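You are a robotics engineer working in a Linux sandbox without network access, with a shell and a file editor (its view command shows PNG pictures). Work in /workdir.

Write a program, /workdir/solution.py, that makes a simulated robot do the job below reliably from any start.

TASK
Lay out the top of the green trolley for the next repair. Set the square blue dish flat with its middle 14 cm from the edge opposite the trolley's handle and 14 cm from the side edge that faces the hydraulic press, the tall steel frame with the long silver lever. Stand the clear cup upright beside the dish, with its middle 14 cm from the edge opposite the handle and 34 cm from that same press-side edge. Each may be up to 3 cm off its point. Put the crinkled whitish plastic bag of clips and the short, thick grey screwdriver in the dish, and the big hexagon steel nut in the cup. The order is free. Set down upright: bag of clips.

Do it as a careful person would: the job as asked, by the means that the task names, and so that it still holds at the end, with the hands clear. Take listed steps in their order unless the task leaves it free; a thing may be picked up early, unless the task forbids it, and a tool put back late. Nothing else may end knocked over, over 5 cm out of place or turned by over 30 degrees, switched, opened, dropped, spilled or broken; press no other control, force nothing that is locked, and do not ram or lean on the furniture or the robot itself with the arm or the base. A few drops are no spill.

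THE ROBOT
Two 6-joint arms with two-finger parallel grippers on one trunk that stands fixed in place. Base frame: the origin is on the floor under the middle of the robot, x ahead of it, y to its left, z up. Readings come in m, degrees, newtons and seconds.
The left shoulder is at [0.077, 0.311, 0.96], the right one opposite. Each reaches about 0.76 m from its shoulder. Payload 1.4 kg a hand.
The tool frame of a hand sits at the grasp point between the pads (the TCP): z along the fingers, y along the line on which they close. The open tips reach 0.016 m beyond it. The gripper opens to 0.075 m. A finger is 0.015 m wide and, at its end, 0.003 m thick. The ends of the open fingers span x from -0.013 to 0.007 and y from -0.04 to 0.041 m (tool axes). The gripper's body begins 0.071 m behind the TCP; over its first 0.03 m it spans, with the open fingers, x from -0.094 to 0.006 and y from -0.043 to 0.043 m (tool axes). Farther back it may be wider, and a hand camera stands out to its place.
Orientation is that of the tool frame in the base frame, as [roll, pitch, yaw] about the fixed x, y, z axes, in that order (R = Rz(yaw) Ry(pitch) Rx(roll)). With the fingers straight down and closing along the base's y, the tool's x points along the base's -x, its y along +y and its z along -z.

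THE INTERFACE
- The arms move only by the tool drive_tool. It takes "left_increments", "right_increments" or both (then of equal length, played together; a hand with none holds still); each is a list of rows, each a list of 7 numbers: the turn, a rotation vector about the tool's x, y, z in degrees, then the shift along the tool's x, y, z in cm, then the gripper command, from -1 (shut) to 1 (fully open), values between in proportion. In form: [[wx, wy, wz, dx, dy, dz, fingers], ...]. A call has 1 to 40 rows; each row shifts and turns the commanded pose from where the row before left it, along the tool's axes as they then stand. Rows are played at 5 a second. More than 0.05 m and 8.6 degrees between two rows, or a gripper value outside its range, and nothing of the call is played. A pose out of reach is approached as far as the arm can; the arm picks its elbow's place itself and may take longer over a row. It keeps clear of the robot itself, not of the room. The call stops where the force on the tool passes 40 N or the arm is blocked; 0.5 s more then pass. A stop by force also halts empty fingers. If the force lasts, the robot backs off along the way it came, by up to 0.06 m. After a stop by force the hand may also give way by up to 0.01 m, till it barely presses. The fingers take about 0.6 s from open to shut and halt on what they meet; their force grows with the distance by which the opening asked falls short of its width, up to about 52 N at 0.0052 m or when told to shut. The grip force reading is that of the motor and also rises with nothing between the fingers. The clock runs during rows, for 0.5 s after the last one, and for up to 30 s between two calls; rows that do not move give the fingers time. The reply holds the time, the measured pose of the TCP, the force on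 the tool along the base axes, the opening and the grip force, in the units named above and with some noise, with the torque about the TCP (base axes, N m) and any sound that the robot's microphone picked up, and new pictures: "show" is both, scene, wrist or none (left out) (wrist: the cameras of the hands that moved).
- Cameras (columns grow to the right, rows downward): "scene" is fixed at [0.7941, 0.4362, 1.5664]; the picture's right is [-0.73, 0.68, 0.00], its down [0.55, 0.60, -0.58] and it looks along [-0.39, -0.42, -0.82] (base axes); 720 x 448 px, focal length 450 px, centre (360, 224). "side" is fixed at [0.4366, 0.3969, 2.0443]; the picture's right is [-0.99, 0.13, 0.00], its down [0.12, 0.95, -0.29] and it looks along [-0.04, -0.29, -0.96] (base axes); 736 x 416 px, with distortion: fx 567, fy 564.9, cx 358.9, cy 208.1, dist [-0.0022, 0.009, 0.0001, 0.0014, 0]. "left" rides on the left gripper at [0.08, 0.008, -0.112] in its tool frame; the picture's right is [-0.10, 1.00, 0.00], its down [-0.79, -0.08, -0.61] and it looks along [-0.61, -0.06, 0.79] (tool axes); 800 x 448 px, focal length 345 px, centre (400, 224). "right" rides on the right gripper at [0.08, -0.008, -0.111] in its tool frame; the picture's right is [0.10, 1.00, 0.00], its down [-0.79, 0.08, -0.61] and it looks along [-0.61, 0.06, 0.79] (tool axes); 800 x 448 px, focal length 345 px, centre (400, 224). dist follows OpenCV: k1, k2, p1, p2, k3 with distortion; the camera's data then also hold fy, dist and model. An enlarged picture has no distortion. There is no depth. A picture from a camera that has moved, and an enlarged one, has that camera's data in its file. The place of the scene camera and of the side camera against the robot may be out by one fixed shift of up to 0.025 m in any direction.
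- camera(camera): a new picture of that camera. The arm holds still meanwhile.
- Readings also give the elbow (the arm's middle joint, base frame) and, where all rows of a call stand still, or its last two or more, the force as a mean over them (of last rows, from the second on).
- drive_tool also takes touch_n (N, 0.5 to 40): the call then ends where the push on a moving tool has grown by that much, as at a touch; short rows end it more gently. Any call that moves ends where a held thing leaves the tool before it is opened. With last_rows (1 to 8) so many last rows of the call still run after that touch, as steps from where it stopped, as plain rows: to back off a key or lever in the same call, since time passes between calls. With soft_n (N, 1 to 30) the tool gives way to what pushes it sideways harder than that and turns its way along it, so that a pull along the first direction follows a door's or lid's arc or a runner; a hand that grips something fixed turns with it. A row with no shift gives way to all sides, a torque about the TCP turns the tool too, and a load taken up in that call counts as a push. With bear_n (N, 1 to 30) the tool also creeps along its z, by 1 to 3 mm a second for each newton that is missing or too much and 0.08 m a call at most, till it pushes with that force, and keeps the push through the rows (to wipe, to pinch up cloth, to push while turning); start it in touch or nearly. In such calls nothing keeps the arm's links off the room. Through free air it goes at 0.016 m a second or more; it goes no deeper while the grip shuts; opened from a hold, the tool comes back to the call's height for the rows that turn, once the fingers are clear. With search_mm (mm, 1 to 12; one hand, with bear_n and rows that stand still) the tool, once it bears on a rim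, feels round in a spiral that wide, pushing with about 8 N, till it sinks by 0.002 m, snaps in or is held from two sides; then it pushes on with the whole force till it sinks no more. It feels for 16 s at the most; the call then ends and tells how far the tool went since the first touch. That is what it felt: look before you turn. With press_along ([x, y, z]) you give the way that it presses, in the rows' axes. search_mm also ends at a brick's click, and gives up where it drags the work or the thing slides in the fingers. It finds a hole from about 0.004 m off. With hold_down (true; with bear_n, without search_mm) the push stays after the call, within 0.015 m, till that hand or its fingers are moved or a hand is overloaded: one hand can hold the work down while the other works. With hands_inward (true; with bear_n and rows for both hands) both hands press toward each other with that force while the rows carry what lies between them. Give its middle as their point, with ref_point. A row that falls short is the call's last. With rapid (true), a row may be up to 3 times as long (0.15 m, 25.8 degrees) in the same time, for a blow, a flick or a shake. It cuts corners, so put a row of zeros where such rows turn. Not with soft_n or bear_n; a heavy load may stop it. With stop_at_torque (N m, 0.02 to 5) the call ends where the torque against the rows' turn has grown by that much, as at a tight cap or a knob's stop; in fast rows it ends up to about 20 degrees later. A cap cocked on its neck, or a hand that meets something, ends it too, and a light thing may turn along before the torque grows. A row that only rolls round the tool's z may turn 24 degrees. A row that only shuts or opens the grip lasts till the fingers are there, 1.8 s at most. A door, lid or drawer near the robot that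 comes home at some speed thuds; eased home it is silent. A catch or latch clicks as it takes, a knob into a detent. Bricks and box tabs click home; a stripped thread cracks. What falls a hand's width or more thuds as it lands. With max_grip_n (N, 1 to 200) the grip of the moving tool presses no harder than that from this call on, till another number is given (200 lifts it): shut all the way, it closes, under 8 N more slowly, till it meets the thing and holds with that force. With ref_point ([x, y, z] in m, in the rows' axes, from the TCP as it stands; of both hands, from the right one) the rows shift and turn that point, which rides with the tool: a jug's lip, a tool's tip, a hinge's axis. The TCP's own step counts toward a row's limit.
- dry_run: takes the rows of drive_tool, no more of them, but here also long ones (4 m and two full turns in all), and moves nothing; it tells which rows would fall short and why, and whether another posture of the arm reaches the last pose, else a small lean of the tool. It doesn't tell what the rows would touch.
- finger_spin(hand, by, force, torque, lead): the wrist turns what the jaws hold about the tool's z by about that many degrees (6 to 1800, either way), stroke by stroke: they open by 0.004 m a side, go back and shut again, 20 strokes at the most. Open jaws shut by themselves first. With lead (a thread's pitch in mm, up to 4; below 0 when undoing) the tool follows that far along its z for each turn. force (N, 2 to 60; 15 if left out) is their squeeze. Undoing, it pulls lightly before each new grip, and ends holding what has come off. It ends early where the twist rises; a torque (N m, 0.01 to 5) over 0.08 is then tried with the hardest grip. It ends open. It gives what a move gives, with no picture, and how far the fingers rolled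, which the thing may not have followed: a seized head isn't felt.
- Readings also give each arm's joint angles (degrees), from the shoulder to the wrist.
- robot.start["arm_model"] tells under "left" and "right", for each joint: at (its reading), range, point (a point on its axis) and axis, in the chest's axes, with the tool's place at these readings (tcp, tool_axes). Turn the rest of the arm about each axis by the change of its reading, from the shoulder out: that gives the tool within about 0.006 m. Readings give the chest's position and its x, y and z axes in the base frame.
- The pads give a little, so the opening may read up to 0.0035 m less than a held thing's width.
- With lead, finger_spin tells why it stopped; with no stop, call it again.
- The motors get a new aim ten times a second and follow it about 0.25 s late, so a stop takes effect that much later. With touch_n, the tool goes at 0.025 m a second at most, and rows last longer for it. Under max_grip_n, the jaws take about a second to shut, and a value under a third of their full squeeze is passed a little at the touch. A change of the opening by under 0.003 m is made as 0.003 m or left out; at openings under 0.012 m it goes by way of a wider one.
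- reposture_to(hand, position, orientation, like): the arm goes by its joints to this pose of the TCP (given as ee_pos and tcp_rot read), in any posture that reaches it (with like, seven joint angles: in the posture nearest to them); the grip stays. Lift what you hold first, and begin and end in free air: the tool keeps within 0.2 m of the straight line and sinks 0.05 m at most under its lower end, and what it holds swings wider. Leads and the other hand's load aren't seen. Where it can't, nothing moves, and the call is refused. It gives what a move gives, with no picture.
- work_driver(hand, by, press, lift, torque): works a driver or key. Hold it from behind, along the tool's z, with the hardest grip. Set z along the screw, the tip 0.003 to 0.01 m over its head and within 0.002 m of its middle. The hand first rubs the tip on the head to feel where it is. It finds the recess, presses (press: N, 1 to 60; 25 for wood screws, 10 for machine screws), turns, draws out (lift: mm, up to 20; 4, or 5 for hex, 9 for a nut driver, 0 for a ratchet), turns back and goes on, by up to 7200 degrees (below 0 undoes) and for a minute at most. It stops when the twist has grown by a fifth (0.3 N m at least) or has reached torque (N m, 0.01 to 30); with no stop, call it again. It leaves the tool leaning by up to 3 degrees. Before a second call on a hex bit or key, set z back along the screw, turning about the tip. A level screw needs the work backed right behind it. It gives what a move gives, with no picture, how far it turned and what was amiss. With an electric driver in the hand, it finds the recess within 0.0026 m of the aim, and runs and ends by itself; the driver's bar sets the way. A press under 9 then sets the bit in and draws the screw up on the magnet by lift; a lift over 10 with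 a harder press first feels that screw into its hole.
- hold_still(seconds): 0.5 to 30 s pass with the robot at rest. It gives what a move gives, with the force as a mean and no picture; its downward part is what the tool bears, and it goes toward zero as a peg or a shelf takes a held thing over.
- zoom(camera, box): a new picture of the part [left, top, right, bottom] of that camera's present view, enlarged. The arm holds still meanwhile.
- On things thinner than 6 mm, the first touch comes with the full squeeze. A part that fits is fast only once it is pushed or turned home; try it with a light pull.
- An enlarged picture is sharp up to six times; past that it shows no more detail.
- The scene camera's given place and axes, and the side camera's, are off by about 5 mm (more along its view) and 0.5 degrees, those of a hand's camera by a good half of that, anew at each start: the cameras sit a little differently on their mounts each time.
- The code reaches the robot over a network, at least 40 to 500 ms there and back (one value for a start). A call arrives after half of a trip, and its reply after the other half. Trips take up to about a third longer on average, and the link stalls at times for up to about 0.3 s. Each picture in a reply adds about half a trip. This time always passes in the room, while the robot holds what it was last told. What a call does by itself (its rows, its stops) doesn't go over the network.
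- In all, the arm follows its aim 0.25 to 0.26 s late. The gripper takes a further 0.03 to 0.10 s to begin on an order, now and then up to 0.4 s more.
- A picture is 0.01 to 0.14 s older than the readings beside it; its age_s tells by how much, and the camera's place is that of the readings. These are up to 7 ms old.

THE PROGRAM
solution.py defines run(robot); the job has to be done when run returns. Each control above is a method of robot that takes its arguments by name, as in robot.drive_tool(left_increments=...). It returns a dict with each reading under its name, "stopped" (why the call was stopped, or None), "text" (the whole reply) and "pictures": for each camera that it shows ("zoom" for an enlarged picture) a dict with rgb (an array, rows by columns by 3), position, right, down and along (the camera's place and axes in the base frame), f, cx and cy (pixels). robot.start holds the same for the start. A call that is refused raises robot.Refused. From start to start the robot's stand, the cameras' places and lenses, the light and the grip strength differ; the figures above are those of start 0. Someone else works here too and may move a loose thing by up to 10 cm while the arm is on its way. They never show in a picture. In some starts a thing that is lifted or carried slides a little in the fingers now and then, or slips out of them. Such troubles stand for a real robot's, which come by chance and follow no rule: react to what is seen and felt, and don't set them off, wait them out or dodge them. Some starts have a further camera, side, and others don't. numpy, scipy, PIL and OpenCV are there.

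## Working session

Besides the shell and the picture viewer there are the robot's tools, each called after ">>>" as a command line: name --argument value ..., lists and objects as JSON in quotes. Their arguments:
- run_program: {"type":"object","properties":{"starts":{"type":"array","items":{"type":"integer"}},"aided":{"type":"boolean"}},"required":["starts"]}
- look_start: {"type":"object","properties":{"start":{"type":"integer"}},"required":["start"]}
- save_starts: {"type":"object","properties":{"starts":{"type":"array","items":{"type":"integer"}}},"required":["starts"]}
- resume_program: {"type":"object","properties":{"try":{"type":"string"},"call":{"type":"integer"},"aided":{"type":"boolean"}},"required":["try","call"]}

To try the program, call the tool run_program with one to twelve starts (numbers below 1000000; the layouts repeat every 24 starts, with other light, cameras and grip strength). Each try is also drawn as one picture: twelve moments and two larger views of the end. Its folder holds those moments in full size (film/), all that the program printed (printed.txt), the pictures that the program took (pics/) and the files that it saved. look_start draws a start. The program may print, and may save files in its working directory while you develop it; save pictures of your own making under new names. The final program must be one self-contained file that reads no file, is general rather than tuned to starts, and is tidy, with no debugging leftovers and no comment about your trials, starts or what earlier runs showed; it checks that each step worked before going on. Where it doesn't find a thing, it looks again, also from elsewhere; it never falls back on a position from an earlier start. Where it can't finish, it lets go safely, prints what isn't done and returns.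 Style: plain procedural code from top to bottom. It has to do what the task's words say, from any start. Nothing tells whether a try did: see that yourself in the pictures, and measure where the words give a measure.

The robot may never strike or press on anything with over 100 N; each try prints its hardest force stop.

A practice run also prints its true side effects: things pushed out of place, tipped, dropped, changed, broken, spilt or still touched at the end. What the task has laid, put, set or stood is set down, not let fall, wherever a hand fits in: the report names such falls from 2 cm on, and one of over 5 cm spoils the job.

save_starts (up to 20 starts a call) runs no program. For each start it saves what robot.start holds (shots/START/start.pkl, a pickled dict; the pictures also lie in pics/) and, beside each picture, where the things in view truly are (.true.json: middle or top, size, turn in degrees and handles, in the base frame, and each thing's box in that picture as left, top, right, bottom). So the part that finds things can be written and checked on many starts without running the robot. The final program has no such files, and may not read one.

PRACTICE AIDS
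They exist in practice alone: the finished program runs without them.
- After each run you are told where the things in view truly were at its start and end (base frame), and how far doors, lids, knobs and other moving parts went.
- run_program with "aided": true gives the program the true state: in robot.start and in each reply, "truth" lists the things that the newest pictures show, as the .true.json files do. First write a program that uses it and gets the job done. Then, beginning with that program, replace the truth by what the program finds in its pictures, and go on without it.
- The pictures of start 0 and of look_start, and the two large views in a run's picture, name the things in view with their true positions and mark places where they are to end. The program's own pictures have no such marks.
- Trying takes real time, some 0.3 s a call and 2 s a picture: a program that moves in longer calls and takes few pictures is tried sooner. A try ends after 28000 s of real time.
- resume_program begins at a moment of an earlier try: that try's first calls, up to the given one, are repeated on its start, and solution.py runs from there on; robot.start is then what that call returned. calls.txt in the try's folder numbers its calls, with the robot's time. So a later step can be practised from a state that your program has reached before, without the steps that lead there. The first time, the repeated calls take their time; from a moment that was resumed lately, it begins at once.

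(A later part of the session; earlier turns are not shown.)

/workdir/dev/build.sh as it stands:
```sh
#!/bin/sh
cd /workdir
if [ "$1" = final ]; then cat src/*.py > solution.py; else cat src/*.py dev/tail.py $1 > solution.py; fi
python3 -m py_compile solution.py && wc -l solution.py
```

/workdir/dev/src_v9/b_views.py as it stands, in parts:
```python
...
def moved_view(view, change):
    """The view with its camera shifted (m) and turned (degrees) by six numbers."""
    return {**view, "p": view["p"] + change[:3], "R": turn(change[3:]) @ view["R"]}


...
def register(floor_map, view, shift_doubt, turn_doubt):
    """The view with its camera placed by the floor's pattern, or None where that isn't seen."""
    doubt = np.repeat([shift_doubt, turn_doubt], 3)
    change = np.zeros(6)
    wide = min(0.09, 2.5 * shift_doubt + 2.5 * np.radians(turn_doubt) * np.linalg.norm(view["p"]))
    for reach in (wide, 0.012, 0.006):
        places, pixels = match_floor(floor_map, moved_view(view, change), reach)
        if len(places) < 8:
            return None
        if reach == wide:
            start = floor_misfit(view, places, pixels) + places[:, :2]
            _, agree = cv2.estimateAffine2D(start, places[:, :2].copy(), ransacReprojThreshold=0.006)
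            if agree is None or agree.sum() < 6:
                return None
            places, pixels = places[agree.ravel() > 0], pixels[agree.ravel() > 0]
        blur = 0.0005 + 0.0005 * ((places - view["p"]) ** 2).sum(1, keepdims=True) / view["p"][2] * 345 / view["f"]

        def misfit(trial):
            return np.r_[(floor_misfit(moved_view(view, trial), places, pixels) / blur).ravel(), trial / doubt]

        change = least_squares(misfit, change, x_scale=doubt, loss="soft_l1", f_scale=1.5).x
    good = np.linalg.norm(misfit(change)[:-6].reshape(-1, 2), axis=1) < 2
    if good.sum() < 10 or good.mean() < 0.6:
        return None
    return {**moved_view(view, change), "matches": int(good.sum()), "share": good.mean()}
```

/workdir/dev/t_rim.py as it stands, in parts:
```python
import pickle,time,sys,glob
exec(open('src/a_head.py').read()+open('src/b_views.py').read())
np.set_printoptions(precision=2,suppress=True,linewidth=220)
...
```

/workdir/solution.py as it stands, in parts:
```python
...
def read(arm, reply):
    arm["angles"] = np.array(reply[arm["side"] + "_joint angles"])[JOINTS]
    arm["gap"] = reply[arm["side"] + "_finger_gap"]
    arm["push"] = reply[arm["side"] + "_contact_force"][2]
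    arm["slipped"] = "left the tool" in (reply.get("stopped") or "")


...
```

```bash
cd /workdir && grep -n "matches\|\"share\"\|'share'" src/*.py dev/tail.py; cp -r src dev/src_v10
python3 - <<'E'
import re
p='src/b_views.py'
s=open(p).read()
s=s.replace('''    return {**moved_view(view, change), "matches": int(good.sum()), "share": good.mean()}''','''    return moved_view(view, change)''')
open(p,'w').write(s)
p='src/a_head.py'
s=open(p).read()
s='''"""Lays out the trolley's top: the dish and the cup on their points, bag and screwdriver in the dish, nut in the cup.

The cameras are placed against the stains on the top, and the things are found by fitting their shapes to the
pictures. One thing is moved at a time; after each move all is looked at afresh, till nothing is left to do."""
'''+s
open(p,'w').write(s)
E
sh dev/build.sh final; awk 'length>120{print FILENAME": "FNR": "length}' solution.py
python3 - <<'E'
import ast,re
s=open('/workdir/solution.py').read()
t=ast.parse(s)
names=[n.name for n in t.body if isinstance(n,ast.FunctionDef)]
for n in t.body:
    if isinstance(n,ast.Assign):
        for x in n.targets:
            for y in ast.walk(x):
                if isinstance(y,ast.Name): names.append(y.id)
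for n in names:
    if len(re.findall(r'\b'+n+r'\b',s))<2: print('unused',n)
E
python3 -m pyflakes solution.py 2>&1 | head; cat dev/tail.py | head -80
```

```text
src/b_views.py:209:    return {**moved_view(view, change), "matches": int(good.sum()), "share": good.mean()}
src/d_find.py:132:    """The place where a shape best matches the views, with the mark that each view gives it."""
dev/tail.py:70:    _say('  hand view', arm['side'][0], None if out is None else (out['matches'], round(float(out['share']), 2)), (e[:3] * 1000).round(1), e[3:].round(1), len(arm['tip shifts']))
1366 solution.py
unused run
python3.13: No module named pyflakes


# ================= development logging
import pickle, time, traceback
np.set_printoptions(precision=3, suppress=True, linewidth=250)
_LOG, _OUT, _B = [], open('trace.txt', 'w'), {}
_NM = {'dish':'weight tray','cup':'mixing cup','bag':'bag of clips','screwdriver':'stubby screwdriver','nut':'nut','carton':'open carton'}
def _say(*a):
    print('[%d]' % (len(_LOG) - 1), *a, file=_OUT, flush=True)
def _truth(r):
    return {n: t for n in _NM for t in r.get('truth', []) if t['name'] == _NM[n] and 'centre' in t}
def _pack(r):
    r = dict(r)
    r['pictures'] = {c: {**p, 'rgb': cv2.imencode('.png', np.asarray(p['rgb']), [cv2.IMWRITE_PNG_COMPRESSION, 1])[1]} for c, p in (r.get('pictures') or {}).items()}
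    return r
class _Spy:
    def __init__(s, robot):
        s.robot, s.start, s.Refused = robot, robot.start, robot.Refused
        _LOG.append(('start', {}, _pack(robot.start)))
        for t in robot.start.get('truth', []):
            if t['name'] == 'tool trolley top tray': _B['c0'] = np.array(t['top'])
        _B['truth'] = _truth(robot.start)
    def __getattr__(s, name):
        def call(**k):
            r = getattr(s.robot, name)(**k)
            _LOG.append((name, k, _pack(r)))
            extra = [l for l in r['text'].split('\n') if not l.startswith(('left', 'right', 'chest', 'clock')) and 'times' not in l and 'stops so far' not in l and 'stopped in' not in l and l.strip()]
            extra = [l for l in extra if 'stops so far' not in l and l.strip() not in str(r['stopped'])]
            if r['stopped'] or extra: _say('  !!', name, r['stopped'], extra)
            if r.get('pictures'):
                for n, t in _truth(r).items():
                    o = _B['truth'].get(n)
                    if o is None or np.abs(np.subtract(o['centre'], t['centre'])).max() > 0.0015 or abs(o['tilt'] - t['tilt']) > 1.5 or abs(o['yaw'] - t['yaw']) > 3:
                        _say('     truth', n, np.array(t['centre']) - _B.get('c0', 0), 'yaw', t['yaw'], 'tilt', t['tilt'], 'foot %.3f' % (t['foot_top_z'][0] - 0.725))
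                        _B['truth'][n] = t
            return r
        return call
def _wrap(name, after):
    f = globals()[name]
    def g(*a, **k):
        out = f(*a, **k)
        try: after(out, *a, **k)
        except Exception: _say('log error', traceback.format_exc())
        return out
    globals()[name] = g
def _last():
    return [r for n, k, r in _LOG if 'clock' in r][-1]
def _drive(out, robot, arm, poses, *a, **k):
    p = hand_pose(arm); e = -pose_gap(p, poses[-1]); r = _last(); h = arm['side']
    _say('drive', h[0], 't%.0f' % r['clock'], poses[-1][:3, 3], attitude(arm, poses[-1]).round(), 'err', (e[:3] * 1000).round(1), e[3:].round(1), 'F', r[h + '_contact_force'], 'gap', arm['gap'], '' if out else 'STOPPED')
def _fingers(out, robot, arm, gap, **k):
    _say('fingers', gap, k, '->', arm['gap'], out[arm['side'] + '_grip_force'], hand_pose(arm)[:3, 3])
def _locate(out, bench, views, names):
    _B['bench'] = bench
    parts = []
    for n in names:
        t = bench['things'].get(n)
        if t is None: parts.append(n + ' NONE'); continue
        tr = _B['truth'].get(n)
        where = ((t['place'][:2] + _B['c0'][:2] - tr['centre'][:2]) * 1000).round().astype(int) if tr and 'c0' in _B else t['place'][:2]
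        parts.append('%s%s%s%s' % (t['shape'][:3] + t['shape'][len(n):][:4], '' if t['seen'] else '?', str(where).replace(' ', ',').replace(',,', ',').replace('[,', '['), '/'.join('%d' % (100 * m) for m in t['marks'])))
    _say('locate', len(views), *parts, 'MOVED %s' % out if out else '')
def _plan(out, bench, name, *a, **k):
    if out is None: return _say('PLAN', name, None)
    a = out['arm']; pick = frame_at(bench['things'][name]['place']) @ out['hold']; put = frame_at(out['goal']) @ out['hold']
    _say('PLAN', name, bench['things'][name]['place'], a['side'], 'pick', pick[:3, 3], attitude(a, pick)[:2].round(), 'put', put[:3, 3], attitude(a, put)[:2].round(), 'via', out['way'][1][:3, 3])
_place_hand_view = place_hand_view
def place_hand_view(bench, arm, view):
    before = hand_pose(arm); out = _place_hand_view(bench, arm, view); e = pose_gap(before, hand_pose(arm))
    _say('  hand view', arm['side'][0], None if out is None else (out['matches'], round(float(out['share']), 2)), (e[:3] * 1000).round(1), e[3:].round(1), len(arm['tip shifts']))
    return out
_wrap('cup_is_filled', lambda out, *a: _say('cup filled', out)); _wrap('drive', _drive); _wrap('set_fingers', _fingers); _wrap('locate', _locate); _wrap('plan_move', _plan)
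_run = _run0 = run
def run(robot):
    t0 = time.time()
    try:
        _run(_Spy(robot))
    except Exception:
        _say(traceback.format_exc()); print(traceback.format_exc()[-600:])
    pickle.dump(_LOG, open('log.pkl', 'wb'))
```

```bash
cd /workdir && sed -i "s/None if out is None else (out\['matches'\], round(float(out\['share'\]), 2))/out is not None/" dev/tail.py && sh dev/build.sh final && head -12 solution.py && grep -c "truth\|pickle\|open(" solution.py
```

```text
1366 solution.py
"""Lays out the trolley's top: the dish and the cup on their points, bag and screwdriver in the dish, nut in the cup.

The cameras are placed against the stains on the top, and the things are found by fitting their shapes to the
pictures. One thing is moved at a time; after each move all is looked at afresh, till nothing is left to do."""
import itertools

import cv2
import numpy as np
from scipy.optimize import least_squares
from scipy.spatial.transform import Rotation

# The trolley frame has its origin in the middle of the top's floor, x toward the handle and z up.
0
```

>>> run_program --starts '[100,101,102,103,104,105]'

```text
start 100: the program ran to its end; ended at 276 s after 171 calls; force stops 0; side effects: none; picture: runs/014_start100/film.png
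truly, at the start (base frame, m): weight tray middle [0.65, 0.12, 0.737], turned 0.0 degrees; tool trolley top tray top [0.565, -0.015, 0.725], turned 0.0 degrees; bag of clips middle [0.499, -0.151, 0.778], turned 90.0 degrees; weight tray top [0.65, 0.12, 0.728], turned 0.0 degrees; mixing cup middle [0.6, -0.08, 0.775], turned 0.0 degrees; nut middle [0.39, -0.15, 0.738], turned 0.0 degrees; stubby screwdriver middle [0.482, -0.228, 0.743], turned 4.0 degrees
truly, at the end (base frame, m): weight tray middle [0.466, 0.11, 0.737], turned 0.0 degrees; tool trolley top tray top [0.565, -0.015, 0.725], turned 0.0 degrees; bag of clips middle [0.474, 0.169, 0.782], turned 90.0 degrees; weight tray top [0.466, 0.11, 0.728], turned 0.0 degrees; mixing cup middle [0.456, -0.09, 0.775], turned -11.0 degrees; nut middle [0.456, -0.103, 0.743], turned -12.0 degrees; stubby screwdriver middle [0.463, 0.064, 0.747], turned 0.0 degrees
truly, parts that move: hydraulic press pump lever turns from 0 (shut) to 20 (open) degrees: -0 at the start, -0 to -0 on the way, -0 at the end; hydraulic press release knob turns from 0 (shut) to 90 (open) degrees: 0 at the start, 0 to 0 on the way, 0 at the end

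start 101: the program ran to its end; ended at 319 s after 213 calls; force stops 0; side effects: none; picture: runs/014_start101/film.png
truly, at the start (base frame, m): weight tray middle [0.6, 0.12, 0.737], turned 0.0 degrees; tool trolley top tray top [0.515, -0.015, 0.725], turned 0.0 degrees; bag of clips middle [0.449, -0.151, 0.778], turned 90.0 degrees; weight tray top [0.6, 0.12, 0.728], turned 0.0 degrees; mixing cup middle [0.55, -0.08, 0.775], turned 0.0 degrees; nut middle [0.34, -0.15, 0.738], turned 0.0 degrees; stubby screwdriver middle [0.432, -0.228, 0.743], turned 4.0 degrees; hydraulic press pump lever middle [0.656, 0.302, 0.87], turned to -0.0 degrees (shut 0.0, open 20.0); open carton middle [0.645, -0.225, 0.792], turned 2.0 degrees; worn brake pad middle [0.645, -0.229, 0.751], turned 2.0 degrees
truly, at the end (base frame, m): weight tray middle [0.409, 0.108, 0.737], turned 0.0 degrees; tool trolley top tray top [0.515, -0.015, 0.725], turned 0.0 degrees; bag of clips middle [0.408, 0.163, 0.782], turned 88.0 degrees; weight tray top [0.409, 0.108, 0.728], turned 0.0 degrees; mixing cup middle [0.41, -0.091, 0.775], turned -3.0 degrees; nut middle [0.415, -0.088, 0.742], turned -15.0 degrees; stubby screwdriver middle [0.409, 0.065, 0.747], turned 0.0 degrees; hydraulic press pump lever middle [0.656, 0.302, 0.87], turned to -0.0 degrees (shut 0.0, open 20.0)
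truly, parts that move: hydraulic press pump lever turns from 0 (shut) to 20 (open) degrees: -0 at the start, -0 to -0 on the way, -0 at the end; hydraulic press release knob turns from 0 (shut) to 90 (open) degrees: 0 at the start, 0 to 0 on the way, 0 at the end

start 102: the program ran to its end; ended at 281 s after 168 calls; force stops 0; side effects: none; picture: runs/014_start102/film.png
truly, at the start (base frame, m): weight tray middle [0.6, 0.17, 0.737], turned 0.0 degrees; tool trolley top tray top [0.515, 0.035, 0.725], turned 0.0 degrees; bag of clips middle [0.449, -0.101, 0.778], turned 90.0 degrees; weight tray top [0.6, 0.17, 0.728], turned 0.0 degrees; mixing cup middle [0.55, -0.03, 0.775], turned 0.0 degrees; nut middle [0.34, -0.1, 0.738], turned 0.0 degrees; stubby screwdriver middle [0.432, -0.178, 0.743], turned 4.0 degrees; hydraulic press pump lever middle [0.656, 0.352, 0.87], turned to -0.0 degrees (shut 0.0, open 20.0)
truly, at the end (base frame, m): weight tray middle [0.414, 0.156, 0.737], turned 0.0 degrees; tool trolley top tray top [0.515, 0.035, 0.725], turned 0.0 degrees; bag of clips middle [0.418, 0.209, 0.782], turned 87.0 degrees; weight tray top [0.414, 0.156, 0.728], turned 0.0 degrees; mixing cup middle [0.406, -0.038, 0.775], turned 0.0 degrees; nut middle [0.405, -0.032, 0.742], turned 30.0 degrees; stubby screwdriver middle [0.414, 0.114, 0.747], turned 0.0 degrees; hydraulic press pump lever middle [0.656, 0.352, 0.87], turned to -0.0 degrees (shut 0.0, open 20.0)
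truly, parts that move: hydraulic press pump lever turns from 0 (shut) to 20 (open) degrees: -0 at the start, -0 to -0 on the way, -0 at the end; hydraulic press release knob turns from 0 (shut) to 90 (open) degrees: 0 at the start, 0 to 0 on the way, 0 at the end

start 103: the program ran to its end; ended at 307 s after 171 calls; force stops 0; side effects: none; picture: runs/014_start103/film.png
truly, at the start (base frame, m): weight tray middle [0.65, 0.12, 0.737], turned 0.0 degrees; tool trolley top tray top [0.565, -0.015, 0.725], turned 0.0 degrees; bag of clips middle [0.499, -0.151, 0.778], turned 90.0 degrees; weight tray top [0.65, 0.12, 0.728], turned 0.0 degrees; mixing cup middle [0.6, -0.08, 0.775], turned 0.0 degrees; nut middle [0.39, -0.15, 0.738], turned 0.0 degrees; stubby screwdriver middle [0.482, -0.228, 0.743], turned 4.0 degrees
truly, at the end (base frame, m): weight tray middle [0.462, 0.104, 0.737], turned 0.0 degrees; tool trolley top tray top [0.565, -0.015, 0.725], turned 0.0 degrees; bag of clips middle [0.463, 0.161, 0.782], turned 88.0 degrees; weight tray top [0.462, 0.104, 0.728], turned 0.0 degrees; mixing cup middle [0.454, -0.09, 0.775], turned -8.0 degrees; nut middle [0.459, -0.09, 0.742], turned 3.0 degrees; stubby screwdriver middle [0.461, 0.061, 0.747], turned 0.0 degrees
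truly, parts that move: hydraulic press pump lever turns from 0 (shut) to 20 (open) degrees: -0 at the start, -0 to -0 on the way, -0 at the end; hydraulic press release knob turns from 0 (shut) to 90 (open) degrees: 0 at the start, 0 to 0 on the way, 0 at the end

start 104: the program ran to its end; ended at 412 s after 243 calls; force stops 0; side effects: none; picture: runs/014_start104/film.png
truly, at the start (base frame, m): weight tray middle [0.6, 0.12, 0.737], turned 0.0 degrees; tool trolley top tray top [0.515, -0.015, 0.725], turned 0.0 degrees; bag of clips middle [0.449, -0.151, 0.778], turned 90.0 degrees; weight tray top [0.6, 0.12, 0.728], turned 0.0 degrees; mixing cup middle [0.55, -0.08, 0.775], turned 0.0 degrees; nut middle [0.34, -0.15, 0.738], turned 0.0 degrees; stubby screwdriver middle [0.432, -0.228, 0.743], turned 4.0 degrees; hydraulic press pump lever middle [0.656, 0.302, 0.87], turned to -0.0 degrees (shut 0.0, open 20.0)
truly, at the end (base frame, m): weight tray middle [0.414, 0.108, 0.737], turned 0.0 degrees; tool trolley top tray top [0.516, -0.016, 0.725], turned 0.0 degrees; bag of clips middle [0.415, 0.161, 0.782], turned 88.0 degrees; weight tray top [0.414, 0.108, 0.728], turned 0.0 degrees; mixing cup middle [0.41, -0.09, 0.775], turned -2.0 degrees; nut middle [0.419, -0.086, 0.742], turned -1.0 degrees; stubby screwdriver middle [0.413, 0.066, 0.747], turned 1.0 degrees; hydraulic press pump lever middle [0.656, 0.302, 0.87], turned to -0.0 degrees (shut 0.0, open 20.0)
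truly, parts that move: hydraulic press pump lever turns from 0 (shut) to 20 (open) degrees: -0 at the start, -0 to -0 on the way, -0 at the end; hydraulic press release knob turns from 0 (shut) to 90 (open) degrees: 0 at the start, 0 to 0 on the way, 0 at the end

start 105: the program ran to its end; ended at 308 s after 172 calls; force stops 0; side effects: none; picture: runs/014_start105/film.png
truly, at the start (base frame, m): weight tray middle [0.6, 0.17, 0.737], turned 0.0 degrees; tool trolley top tray top [0.515, 0.035, 0.725], turned 0.0 degrees; bag of clips middle [0.449, -0.101, 0.778], turned 90.0 degrees; weight tray top [0.6, 0.17, 0.728], turned 0.0 degrees; mixing cup middle [0.55, -0.03, 0.775], turned 0.0 degrees; nut middle [0.34, -0.1, 0.738], turned 0.0 degrees; stubby screwdriver middle [0.432, -0.178, 0.743], turned 4.0 degrees; hydraulic press pump lever middle [0.656, 0.352, 0.87], turned to -0.0 degrees (shut 0.0, open 20.0)
truly, at the end (base frame, m): weight tray middle [0.41, 0.163, 0.737], turned 0.0 degrees; tool trolley top tray top [0.515, 0.035, 0.725], turned 0.0 degrees; bag of clips middle [0.416, 0.216, 0.782], turned 87.0 degrees; weight tray top [0.41, 0.163, 0.728], turned 0.0 degrees; mixing cup middle [0.41, -0.038, 0.775], turned -4.0 degrees; nut middle [0.425, -0.034, 0.742], turned 32.0 degrees; stubby screwdriver middle [0.408, 0.119, 0.747], turned 0.0 degrees; hydraulic press pump lever middle [0.656, 0.352, 0.87], turned to -0.0 degrees (shut 0.0, open 20.0)
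truly, parts that move: hydraulic press pump lever turns from 0 (shut) to 20 (open) degrees: -0 at the start, -0 to -0 on the way, -0 at the end; hydraulic press release knob turns from 0 (shut) to 90 (open) degrees: 0 at the start, 0 to 0 on the way, 0 at the end
```

View /workdir/runs/014_start104/film.png

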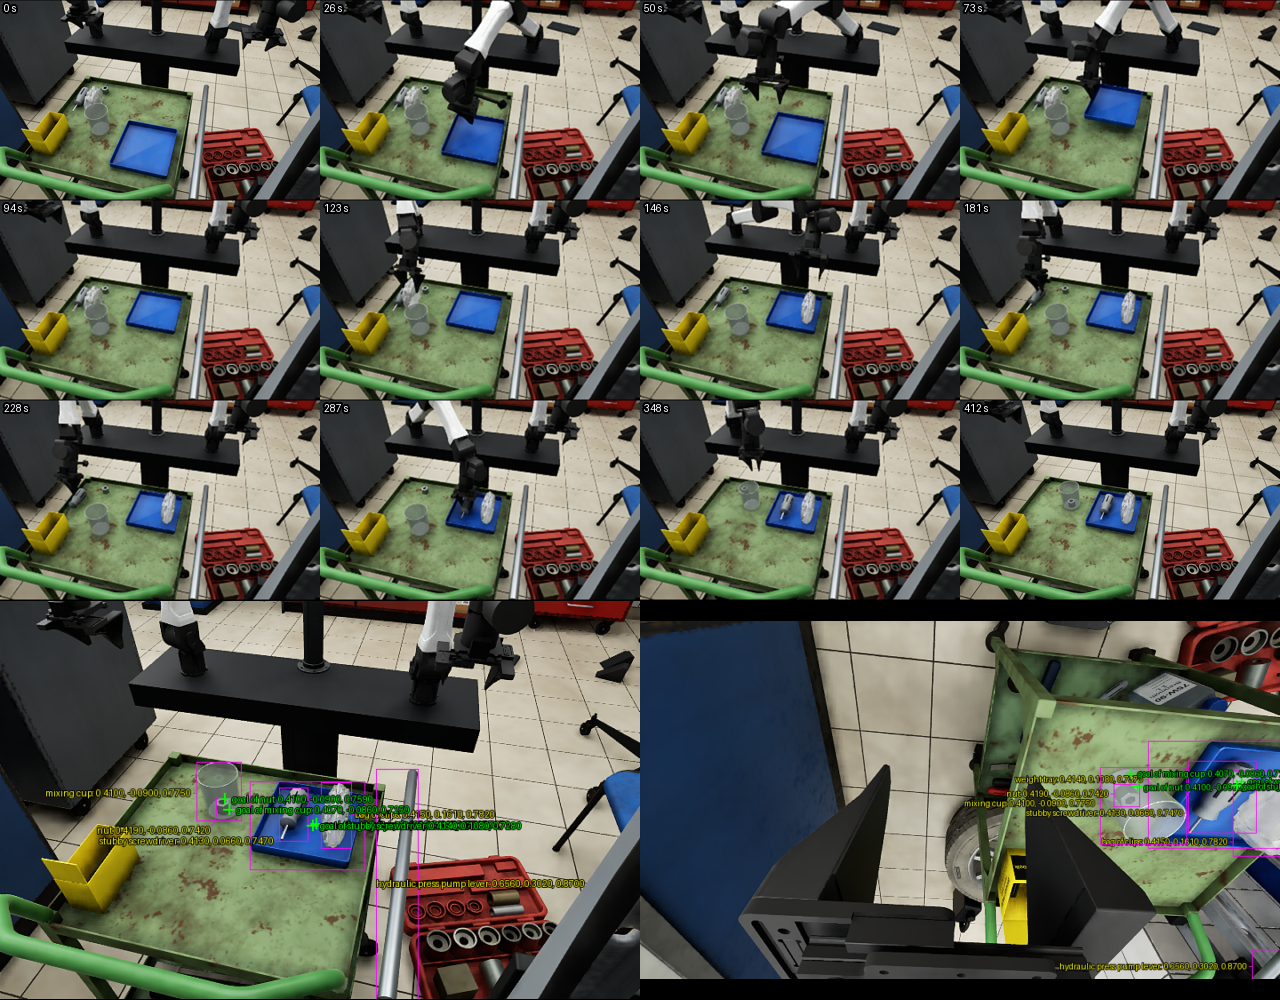

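```bash
cd /workdir/runs && ls 014_start104; for s in 100 101 102 103 104 105; do echo == $s; cat 014_start$s/printed.txt; grep -i -n "left the tool\|stopp\|thud\|touch" 014_start$s/calls.txt | cut -c1-260 | head -12; done; head -30 014_start104/calls.txt | cut -c1-200
```

```text
calls.txt
film
film.png
pics
printed.txt
solution.py
== 100
== 101
== 102
== 103
== 104
== 105
1 0.6 s zoom
2 1.3 s zoom
3 5.1 s drive_tool
4 7.7 s drive_tool
5 8.6 s drive_tool
6 9.8 s drive_tool
7 10.3 s zoom
8 10.7 s zoom
9 20.4 s drive_tool
10 21.3 s drive_tool
11 21.8 s zoom
12 22.1 s zoom
13 25.7 s drive_tool
14 26.6 s drive_tool
15 27.2 s zoom
16 27.5 s zoom
17 30.4 s drive_tool
18 32.5 s drive_tool
19 38.0 s drive_tool
20 38.9 s drive_tool
21 40.2 s drive_tool
22 40.7 s zoom
23 41.0 s zoom
24 49.6 s drive_tool
25 50.5 s drive_tool
26 51.1 s zoom
27 51.5 s zoom
28 55.1 s drive_tool
29 56.0 s drive_tool
30 56.5 s zoom
```

>>> run_program --starts '[106,107,108,109,110,111]'

```text
start 106: the program ran to its end; ended at 276 s after 170 calls; force stops 0; side effects: none; picture: runs/015_start106/film.png
truly, at the start (base frame, m): weight tray middle [0.65, 0.12, 0.737], turned 0.0 degrees; tool trolley top tray top [0.565, -0.015, 0.725], turned 0.0 degrees; bag of clips middle [0.499, -0.151, 0.778], turned 90.0 degrees; weight tray top [0.65, 0.12, 0.728], turned 0.0 degrees; mixing cup middle [0.6, -0.08, 0.775], turned 0.0 degrees; nut middle [0.39, -0.15, 0.738], turned 0.0 degrees; stubby screwdriver middle [0.482, -0.228, 0.743], turned 4.0 degrees
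truly, at the end (base frame, m): weight tray middle [0.461, 0.114, 0.737], turned 0.0 degrees; tool trolley top tray top [0.565, -0.015, 0.725], turned 0.0 degrees; bag of clips middle [0.416, 0.116, 0.782], turned 178.0 degrees; weight tray top [0.461, 0.114, 0.728], turned 0.0 degrees; mixing cup middle [0.457, -0.091, 0.775], turned -5.0 degrees; nut middle [0.465, -0.084, 0.742], turned -34.0 degrees; stubby screwdriver middle [0.505, 0.111, 0.747], turned 90.0 degrees
truly, parts that move: hydraulic press pump lever turns from 0 (shut) to 20 (open) degrees: -0 at the start, -0 to -0 on the way, -0 at the end; hydraulic press release knob turns from 0 (shut) to 90 (open) degrees: 0 at the start, 0 to 0 on the way, 0 at the end

start 107: the program ran to its end; ended at 278 s after 169 calls; force stops 0; side effects: none; picture: runs/015_start107/film.png
truly, at the start (base frame, m): weight tray middle [0.6, 0.12, 0.737], turned 0.0 degrees; tool trolley top tray top [0.515, -0.015, 0.725], turned 0.0 degrees; bag of clips middle [0.449, -0.151, 0.778], turned 90.0 degrees; weight tray top [0.6, 0.12, 0.728], turned 0.0 degrees; mixing cup middle [0.55, -0.08, 0.775], turned 0.0 degrees; nut middle [0.34, -0.15, 0.738], turned 0.0 degrees; stubby screwdriver middle [0.432, -0.228, 0.743], turned 4.0 degrees; hydraulic press pump lever middle [0.656, 0.302, 0.87], turned to -0.0 degrees (shut 0.0, open 20.0); open carton middle [0.645, -0.225, 0.792], turned 2.0 degrees; worn brake pad middle [0.645, -0.229, 0.751], turned 2.0 degrees
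truly, at the end (base frame, m): weight tray middle [0.41, 0.108, 0.737], turned 0.0 degrees; tool trolley top tray top [0.515, -0.015, 0.725], turned 0.0 degrees; bag of clips middle [0.409, 0.154, 0.782], turned 89.0 degrees; weight tray top [0.41, 0.108, 0.728], turned 0.0 degrees; mixing cup middle [0.41, -0.087, 0.775], turned 1.0 degrees; nut middle [0.414, -0.086, 0.742], turned 0.0 degrees; stubby screwdriver middle [0.405, 0.058, 0.747], turned 0.0 degrees; hydraulic press pump lever middle [0.656, 0.302, 0.87], turned to -0.0 degrees (shut 0.0, open 20.0)
truly, parts that move: hydraulic press pump lever turns from 0 (shut) to 20 (open) degrees: -0 at the start, -0 to -0 on the way, -0 at the end; hydraulic press release knob turns from 0 (shut) to 90 (open) degrees: 0 at the start, 0 to 0 on the way, 0 at the end

start 108: the program ran to its end; ended at 286 s after 176 calls; force stops 0; side effects: none; picture: runs/015_start108/film.png
truly, at the start (base frame, m): weight tray middle [0.65, 0.12, 0.737], turned 0.0 degrees; tool trolley top tray top [0.565, -0.015, 0.725], turned 0.0 degrees; bag of clips middle [0.499, -0.151, 0.778], turned 90.0 degrees; weight tray top [0.65, 0.12, 0.728], turned 0.0 degrees; mixing cup middle [0.6, -0.08, 0.775], turned 0.0 degrees; nut middle [0.39, -0.15, 0.738], turned 0.0 degrees; stubby screwdriver middle [0.482, -0.228, 0.743], turned 4.0 degrees
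truly, at the end (base frame, m): weight tray middle [0.463, 0.111, 0.737], turned 0.0 degrees; tool trolley top tray top [0.565, -0.015, 0.725], turned 0.0 degrees; bag of clips middle [0.464, 0.166, 0.782], turned 87.0 degrees; weight tray top [0.463, 0.111, 0.728], turned 0.0 degrees; mixing cup middle [0.453, -0.088, 0.775], turned -5.0 degrees; nut middle [0.441, -0.082, 0.742], turned -30.0 degrees; stubby screwdriver middle [0.462, 0.066, 0.747], turned 0.0 degrees
truly, parts that move: hydraulic press pump lever turns from 0 (shut) to 20 (open) degrees: -0 at the start, -0 to -0 on the way, -0 at the end; hydraulic press release knob turns from 0 (shut) to 90 (open) degrees: 0 at the start, 0 to 0 on the way, 0 at the end

start 109: the program ran to its end; ended at 285 s after 170 calls; force stops 0; side effects: none; picture: runs/015_start109/film.png
truly, at the start (base frame, m): weight tray middle [0.6, 0.12, 0.737], turned 0.0 degrees; tool trolley top tray top [0.515, -0.015, 0.725], turned 0.0 degrees; bag of clips middle [0.449, -0.151, 0.778], turned 90.0 degrees; weight tray top [0.6, 0.12, 0.728], turned 0.0 degrees; mixing cup middle [0.55, -0.08, 0.775], turned 0.0 degrees; nut middle [0.34, -0.15, 0.738], turned 0.0 degrees; stubby screwdriver middle [0.432, -0.228, 0.743], turned 4.0 degrees; hydraulic press pump lever middle [0.656, 0.302, 0.87], turned to -0.0 degrees (shut 0.0, open 20.0); open carton middle [0.645, -0.225, 0.792], turned 2.0 degrees; worn brake pad middle [0.645, -0.229, 0.751], turned 2.0 degrees
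truly, at the end (base frame, m): weight tray middle [0.41, 0.109, 0.737], turned 0.0 degrees; tool trolley top tray top [0.515, -0.015, 0.725], turned 0.0 degrees; bag of clips middle [0.411, 0.16, 0.782], turned 88.0 degrees; weight tray top [0.41, 0.109, 0.728], turned 0.0 degrees; mixing cup middle [0.402, -0.092, 0.775], turned -11.0 degrees; nut middle [0.411, -0.085, 0.742], turned -9.0 degrees; stubby screwdriver middle [0.408, 0.066, 0.747], turned 0.0 degrees; hydraulic press pump lever middle [0.656, 0.302, 0.87], turned to -0.0 degrees (shut 0.0, open 20.0)
truly, parts that move: hydraulic press pump lever turns from 0 (shut) to 20 (open) degrees: -0 at the start, -0 to -0 on the way, -0 at the end; hydraulic press release knob turns from 0 (shut) to 90 (open) degrees: 0 at the start, 0 to 0 on the way, 0 at the end

start 110: the program ran to its end; ended at 367 s after 175 calls; force stops 0; side effects: none; picture: runs/015_start110/film.png
truly, at the start (base frame, m): weight tray middle [0.65, 0.12, 0.737], turned 0.0 degrees; tool trolley top tray top [0.565, -0.015, 0.725], turned 0.0 degrees; bag of clips middle [0.499, -0.151, 0.778], turned 90.0 degrees; weight tray top [0.65, 0.12, 0.728], turned 0.0 degrees; mixing cup middle [0.6, -0.08, 0.775], turned 0.0 degrees; nut middle [0.39, -0.15, 0.738], turned 0.0 degrees; stubby screwdriver middle [0.482, -0.228, 0.743], turned 4.0 degrees
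truly, at the end (base frame, m): weight tray middle [0.461, 0.108, 0.737], turned 0.0 degrees; tool trolley top tray top [0.565, -0.015, 0.725], turned 0.0 degrees; bag of clips middle [0.465, 0.161, 0.782], turned 88.0 degrees; weight tray top [0.461, 0.108, 0.728], turned 0.0 degrees; mixing cup middle [0.459, -0.085, 0.775], turned -5.0 degrees; nut middle [0.455, -0.087, 0.742], turned 0.0 degrees; stubby screwdriver middle [0.461, 0.062, 0.747], turned -1.0 degrees
truly, parts that move: hydraulic press pump lever turns from 0 (shut) to 20 (open) degrees: -0 at the start, -0 to -0 on the way, -0 at the end; hydraulic press release knob turns from 0 (shut) to 90 (open) degrees: 0 at the start, 0 to 0 on the way, 0 at the end

start 111: the program ran to its end; ended at 255 s after 172 calls; force stops 0; side effects: none; picture: runs/015_start111/film.png
truly, at the start (base frame, m): weight tray middle [0.6, 0.12, 0.737], turned 0.0 degrees; tool trolley top tray top [0.515, -0.015, 0.725], turned 0.0 degrees; bag of clips middle [0.449, -0.151, 0.778], turned 90.0 degrees; weight tray top [0.6, 0.12, 0.728], turned 0.0 degrees; mixing cup middle [0.55, -0.08, 0.775], turned 0.0 degrees; nut middle [0.34, -0.15, 0.738], turned 0.0 degrees; stubby screwdriver middle [0.432, -0.228, 0.743], turned 4.0 degrees; hydraulic press pump lever middle [0.656, 0.302, 0.87], turned to -0.0 degrees (shut 0.0, open 20.0)
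truly, at the end (base frame, m): weight tray middle [0.418, 0.115, 0.737], turned -1.0 degrees; tool trolley top tray top [0.515, -0.015, 0.725], turned 0.0 degrees; bag of clips middle [0.421, 0.166, 0.782], turned 86.0 degrees; weight tray top [0.418, 0.115, 0.728], turned -1.0 degrees; mixing cup middle [0.409, -0.089, 0.775], turned -9.0 degrees; nut middle [0.42, -0.076, 0.742], turned 19.0 degrees; stubby screwdriver middle [0.419, 0.073, 0.747], turned 0.0 degrees; hydraulic press pump lever middle [0.656, 0.302, 0.87], turned to -0.0 degrees (shut 0.0, open 20.0)
truly, parts that move: hydraulic press pump lever turns from 0 (shut) to 20 (open) degrees: -0 at the start, -0 to -0 on the way, -0 at the end; hydraulic press release knob turns from 0 (shut) to 90 (open) degrees: 0 at the start, 0 to 0 on the way, 0 at the end
```

```bash
cd /workdir && cmp solution.py runs/015_start111/solution.py && cmp solution.py runs/014_start100/solution.py && echo "same file"; cp solution.py dev/solution_final_v10.py
cat runs/01[45]_start1*/printed.txt | wc -c
python3 - <<'E'
import numpy as np
# trolley, dish, bag, cup, nut, screwdriver at the end
R={100:[(.565,-.015),(.466,.11),(.474,.169),(.456,-.09),(.456,-.103),(.463,.064)],
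101:[(.515,-.015),(.409,.108),(.408,.163),(.41,-.091),(.415,-.088),(.409,.065)],
102:[(.515,.035),(.414,.156),(.418,.209),(.406,-.038),(.405,-.032),(.414,.114)],
103:[(.565,-.015),(.462,.104),(.463,.161),(.454,-.09),(.459,-.09),(.461,.061)],
104:[(.516,-.016),(.414,.108),(.415,.161),(.41,-.09),(.419,-.086),(.413,.066)],
105:[(.515,.035),(.41,.163),(.416,.216),(.41,-.038),(.425,-.034),(.408,.119)],
106:[(.565,-.015),(.461,.114),(.416,.116),(.457,-.091),(.465,-.084),(.505,.111)],
107:[(.515,-.015),(.41,.108),(.409,.154),(.41,-.087),(.414,-.086),(.405,.058)],
108:[(.565,-.015),(.463,.111),(.464,.166),(.453,-.088),(.441,-.082),(.462,.066)],
109:[(.515,-.015),(.41,.109),(.411,.16),(.402,-.092),(.411,-.085),(.408,.066)],
110:[(.565,-.015),(.461,.108),(.465,.161),(.459,-.085),(.455,-.087),(.461,.062)],
111:[(.515,-.015),(.418,.115),(.421,.166),(.409,-.089),(.42,-.076),(.419,.073)]}
for s,v in R.items():
    t,d,b,c,n,w=map(np.array,v)
    f=lambda x:round(100*np.linalg.norm(x),1)
    print(s,'dish off',f(d-t-[-.11,.13]),'cup off',f(c-t-[-.11,-.07]),'nut-cup',f(n-c),'bag-dish',(100*(b-d)).round(1),'driver-dish',(100*(w-d)).round(1))
E
ls runs/014_start104/pics | wc -l; ls runs/014_start104/pics | head -8; cat runs/014_start104/calls.txt | awk '{printf "%s:%s:%s ", $1,$2,substr($4,1,1)}'
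```

```text
same file
0
100 dish off 1.2 cup off 0.5 nut-cup 1.3 bag-dish [0.8 5.9] driver-dish [-0.3 -4.6]
101 dish off 0.8 cup off 0.8 nut-cup 0.6 bag-dish [-0.1  5.5] driver-dish [ 0.  -4.3]
102 dish off 1.3 cup off 0.3 nut-cup 0.6 bag-dish [0.4 5.3] driver-dish [ 0.  -4.2]
103 dish off 1.3 cup off 0.5 nut-cup 0.5 bag-dish [0.1 5.7] driver-dish [-0.1 -4.3]
104 dish off 1.0 cup off 0.6 nut-cup 1.0 bag-dish [0.1 5.3] driver-dish [-0.1 -4.2]
105 dish off 0.5 cup off 0.6 nut-cup 1.6 bag-dish [0.6 5.3] driver-dish [-0.2 -4.4]
106 dish off 0.6 cup off 0.6 nut-cup 1.1 bag-dish [-4.5  0.2] driver-dish [ 4.4 -0.3]
107 dish off 0.9 cup off 0.5 nut-cup 0.4 bag-dish [-0.1  4.6] driver-dish [-0.5 -5. ]
108 dish off 0.9 cup off 0.4 nut-cup 1.3 bag-dish [0.1 5.5] driver-dish [-0.1 -4.5]
109 dish off 0.8 cup off 0.8 nut-cup 1.1 bag-dish [0.1 5.1] driver-dish [-0.2 -4.3]
110 dish off 0.9 cup off 0.4 nut-cup 0.4 bag-dish [0.4 5.3] driver-dish [ 0.  -4.6]
111 dish off 1.3 cup off 0.6 nut-cup 1.7 bag-dish [0.3 5.1] driver-dish [ 0.1 -4.2]
224
000_left.json
000_left.png
000_right.json
000_right.png
000_scene.json
000_scene.png
000_side.json
000_side.png
1:0.6:z 2:1.3:z 3:5.1:d 4:7.7:d 5:8.6:d 6:9.8:d 7:10.3:z 8:10.7:z 9:20.4:d 10:21.3:d 11:21.8:z 12:22.1:z 13:25.7:d 14:26.6:d 15:27.2:z 16:27.5:z 17:30.4:d 18:32.5:d 19:38.0:d 20:38.9:d 21:40.2:d 22:40.7:z 23:41.0:z 24:49.6:d 25:50.5:d 26:51.1:z 27:51.5:z 28:55.1:d 29:56.0:d 30:56.5:z 31:56.8:z 32:59.0:d 33:61.0:d 34:61.9:d 35:63.4:d 36:65.7:d 37:67.8:d 38:69.3:d 39:72.0:d 40:73.0:d 41:73.4:z 42:73.8:z 43:76.9:d 44:78.0:d 45:79.5:d 46:80.8:d 47:82.1:d 48:83.0:d 49:84.5:d 50:86.5:d 51:88.8:d 52:92.9:d 53:93.8:d 54:95.0:d 55:95.5:z 56:95.9:z 57:104.0:d 58:104.9:d 59:105.4:z 60:105.7:z 61:108.2:d 62:109.1:d 63:109.6:z 64:109.9:z 65:112.1:d 66:115.7:d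 67:116.6:d 68:118.1:d 69:121.2:d 70:123.3:d 71:128.4:d 72:129.3:d 73:129.8:z 74:130.1:z 75:132.9:d 76:134.0:d 77:135.1:d 78:136.6:d 79:137.9:d 80:139.2:d 81:140.2:d 82:141.7:d 83:143.6:d 84:145.7:d 85:151.2:d 86:152.2:d 87:153.4:d 88:153.9:z 89:154.3:z 90:161.6:d 91:162.5:d 92:163.0:z 93:163.3:z 94:166.8:d 95:167.7:d 96:168.2:z 97:168.5:z 98:170.7:d 99:173.3:d 100:174.2:d 101:175.6:d 102:177.9:d 103:180.8:d 104:182.3:d 105:184.3:d 106:186.4:d 107:189.3:d 108:190.2:d 109:191.4:d 110:192.0:z 111:192.3:z 112:199.1:d 113:200.0:d 114:200.6:z 115:200.9:z 116:204.4:d 117:205.3:d 118:205.8:z 119:206.1:z 120:208.3:d 121:210.9:d 122:211.8:d 123:213.3:d 124:214.4:d 125:215.5:d 126:221.6:d 127:224.0:d 128:226.3:d 129:227.8:d 130:229.6:d 131:231.1:d 132:232.6:d 133:233.5:d 134:235.0:d 135:236.9:d 136:239.4:d 137:242.4:d 138:243.3:d 139:244.5:d 140:245.0:z 141:245.3:z 142:252.0:d 143:252.9:d 144:253.4:z 145:253.8:z 146:257.4:d 147:258.3:d 148:258.8:z 149:259.1:z 150:261.3:d 151:262.4:d 152:264.9:d 153:265.9:d 154:267.4:d 155:269.7:d 156:271.9:d 157:276.6:d 158:277.5:d 159:278.0:z 160:278.3:z 161:280.2:d 162:281.8:d 163:282.9:d 164:284.4:d 165:285.7:d 166:287.0:d 167:287.9:d 168:289.4:d 169:291.4:d 170:293.8:d 171:298.5:d 172:299.4:d 173:300.6:d 174:301.2:z 175:301.5:z 176:310.5:d 177:311.4:d 178:311.9:z 179:312.2:z 180:315.8:d 181:316.8:d 182:317.2:z 183:317.5:z 184:319.6:d 185:321.9:d 186:322.8:d 187:324.2:d 188:325.3:d 189:326.4:d 190:329.4:d 191:330.9:d 192:333.6:d 193:334.6:d 194:335.0:z 195:335.3:z 196:337.1:d 197:338.4:d 198:339.7:d 199:341.0:d 200:341.9:d 201:344.3:d 202:346.2:d 203:347.9:d 204:351.8:d 205:352.7:d 206:354.0:d 207:354.5:z 208:354.8:z 209:362.6:d 210:363.5:d 211:364.1:z 212:364.4:z 213:368.1:d 214:369.0:d 215:369.5:z 216:369.8:z 217:371.9:d 218:373.0:d 219:374.8:d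 220:375.7:d 221:377.1:d 222:378.2:d 223:380.3:d 224:384.4:d 225:386.8:d 226:387.7:d 227:388.2:z 228:388.5:z 229:390.7:d 230:393.6:d 231:394.7:d 232:396.3:d 233:397.8:d 234:398.9:d 235:399.8:d 236:401.1:d 237:403.1:d 238:405.0:d 239:408.8:d 240:409.7:d 241:410.9:d 242:411.4:z 243:411.8:z 
```

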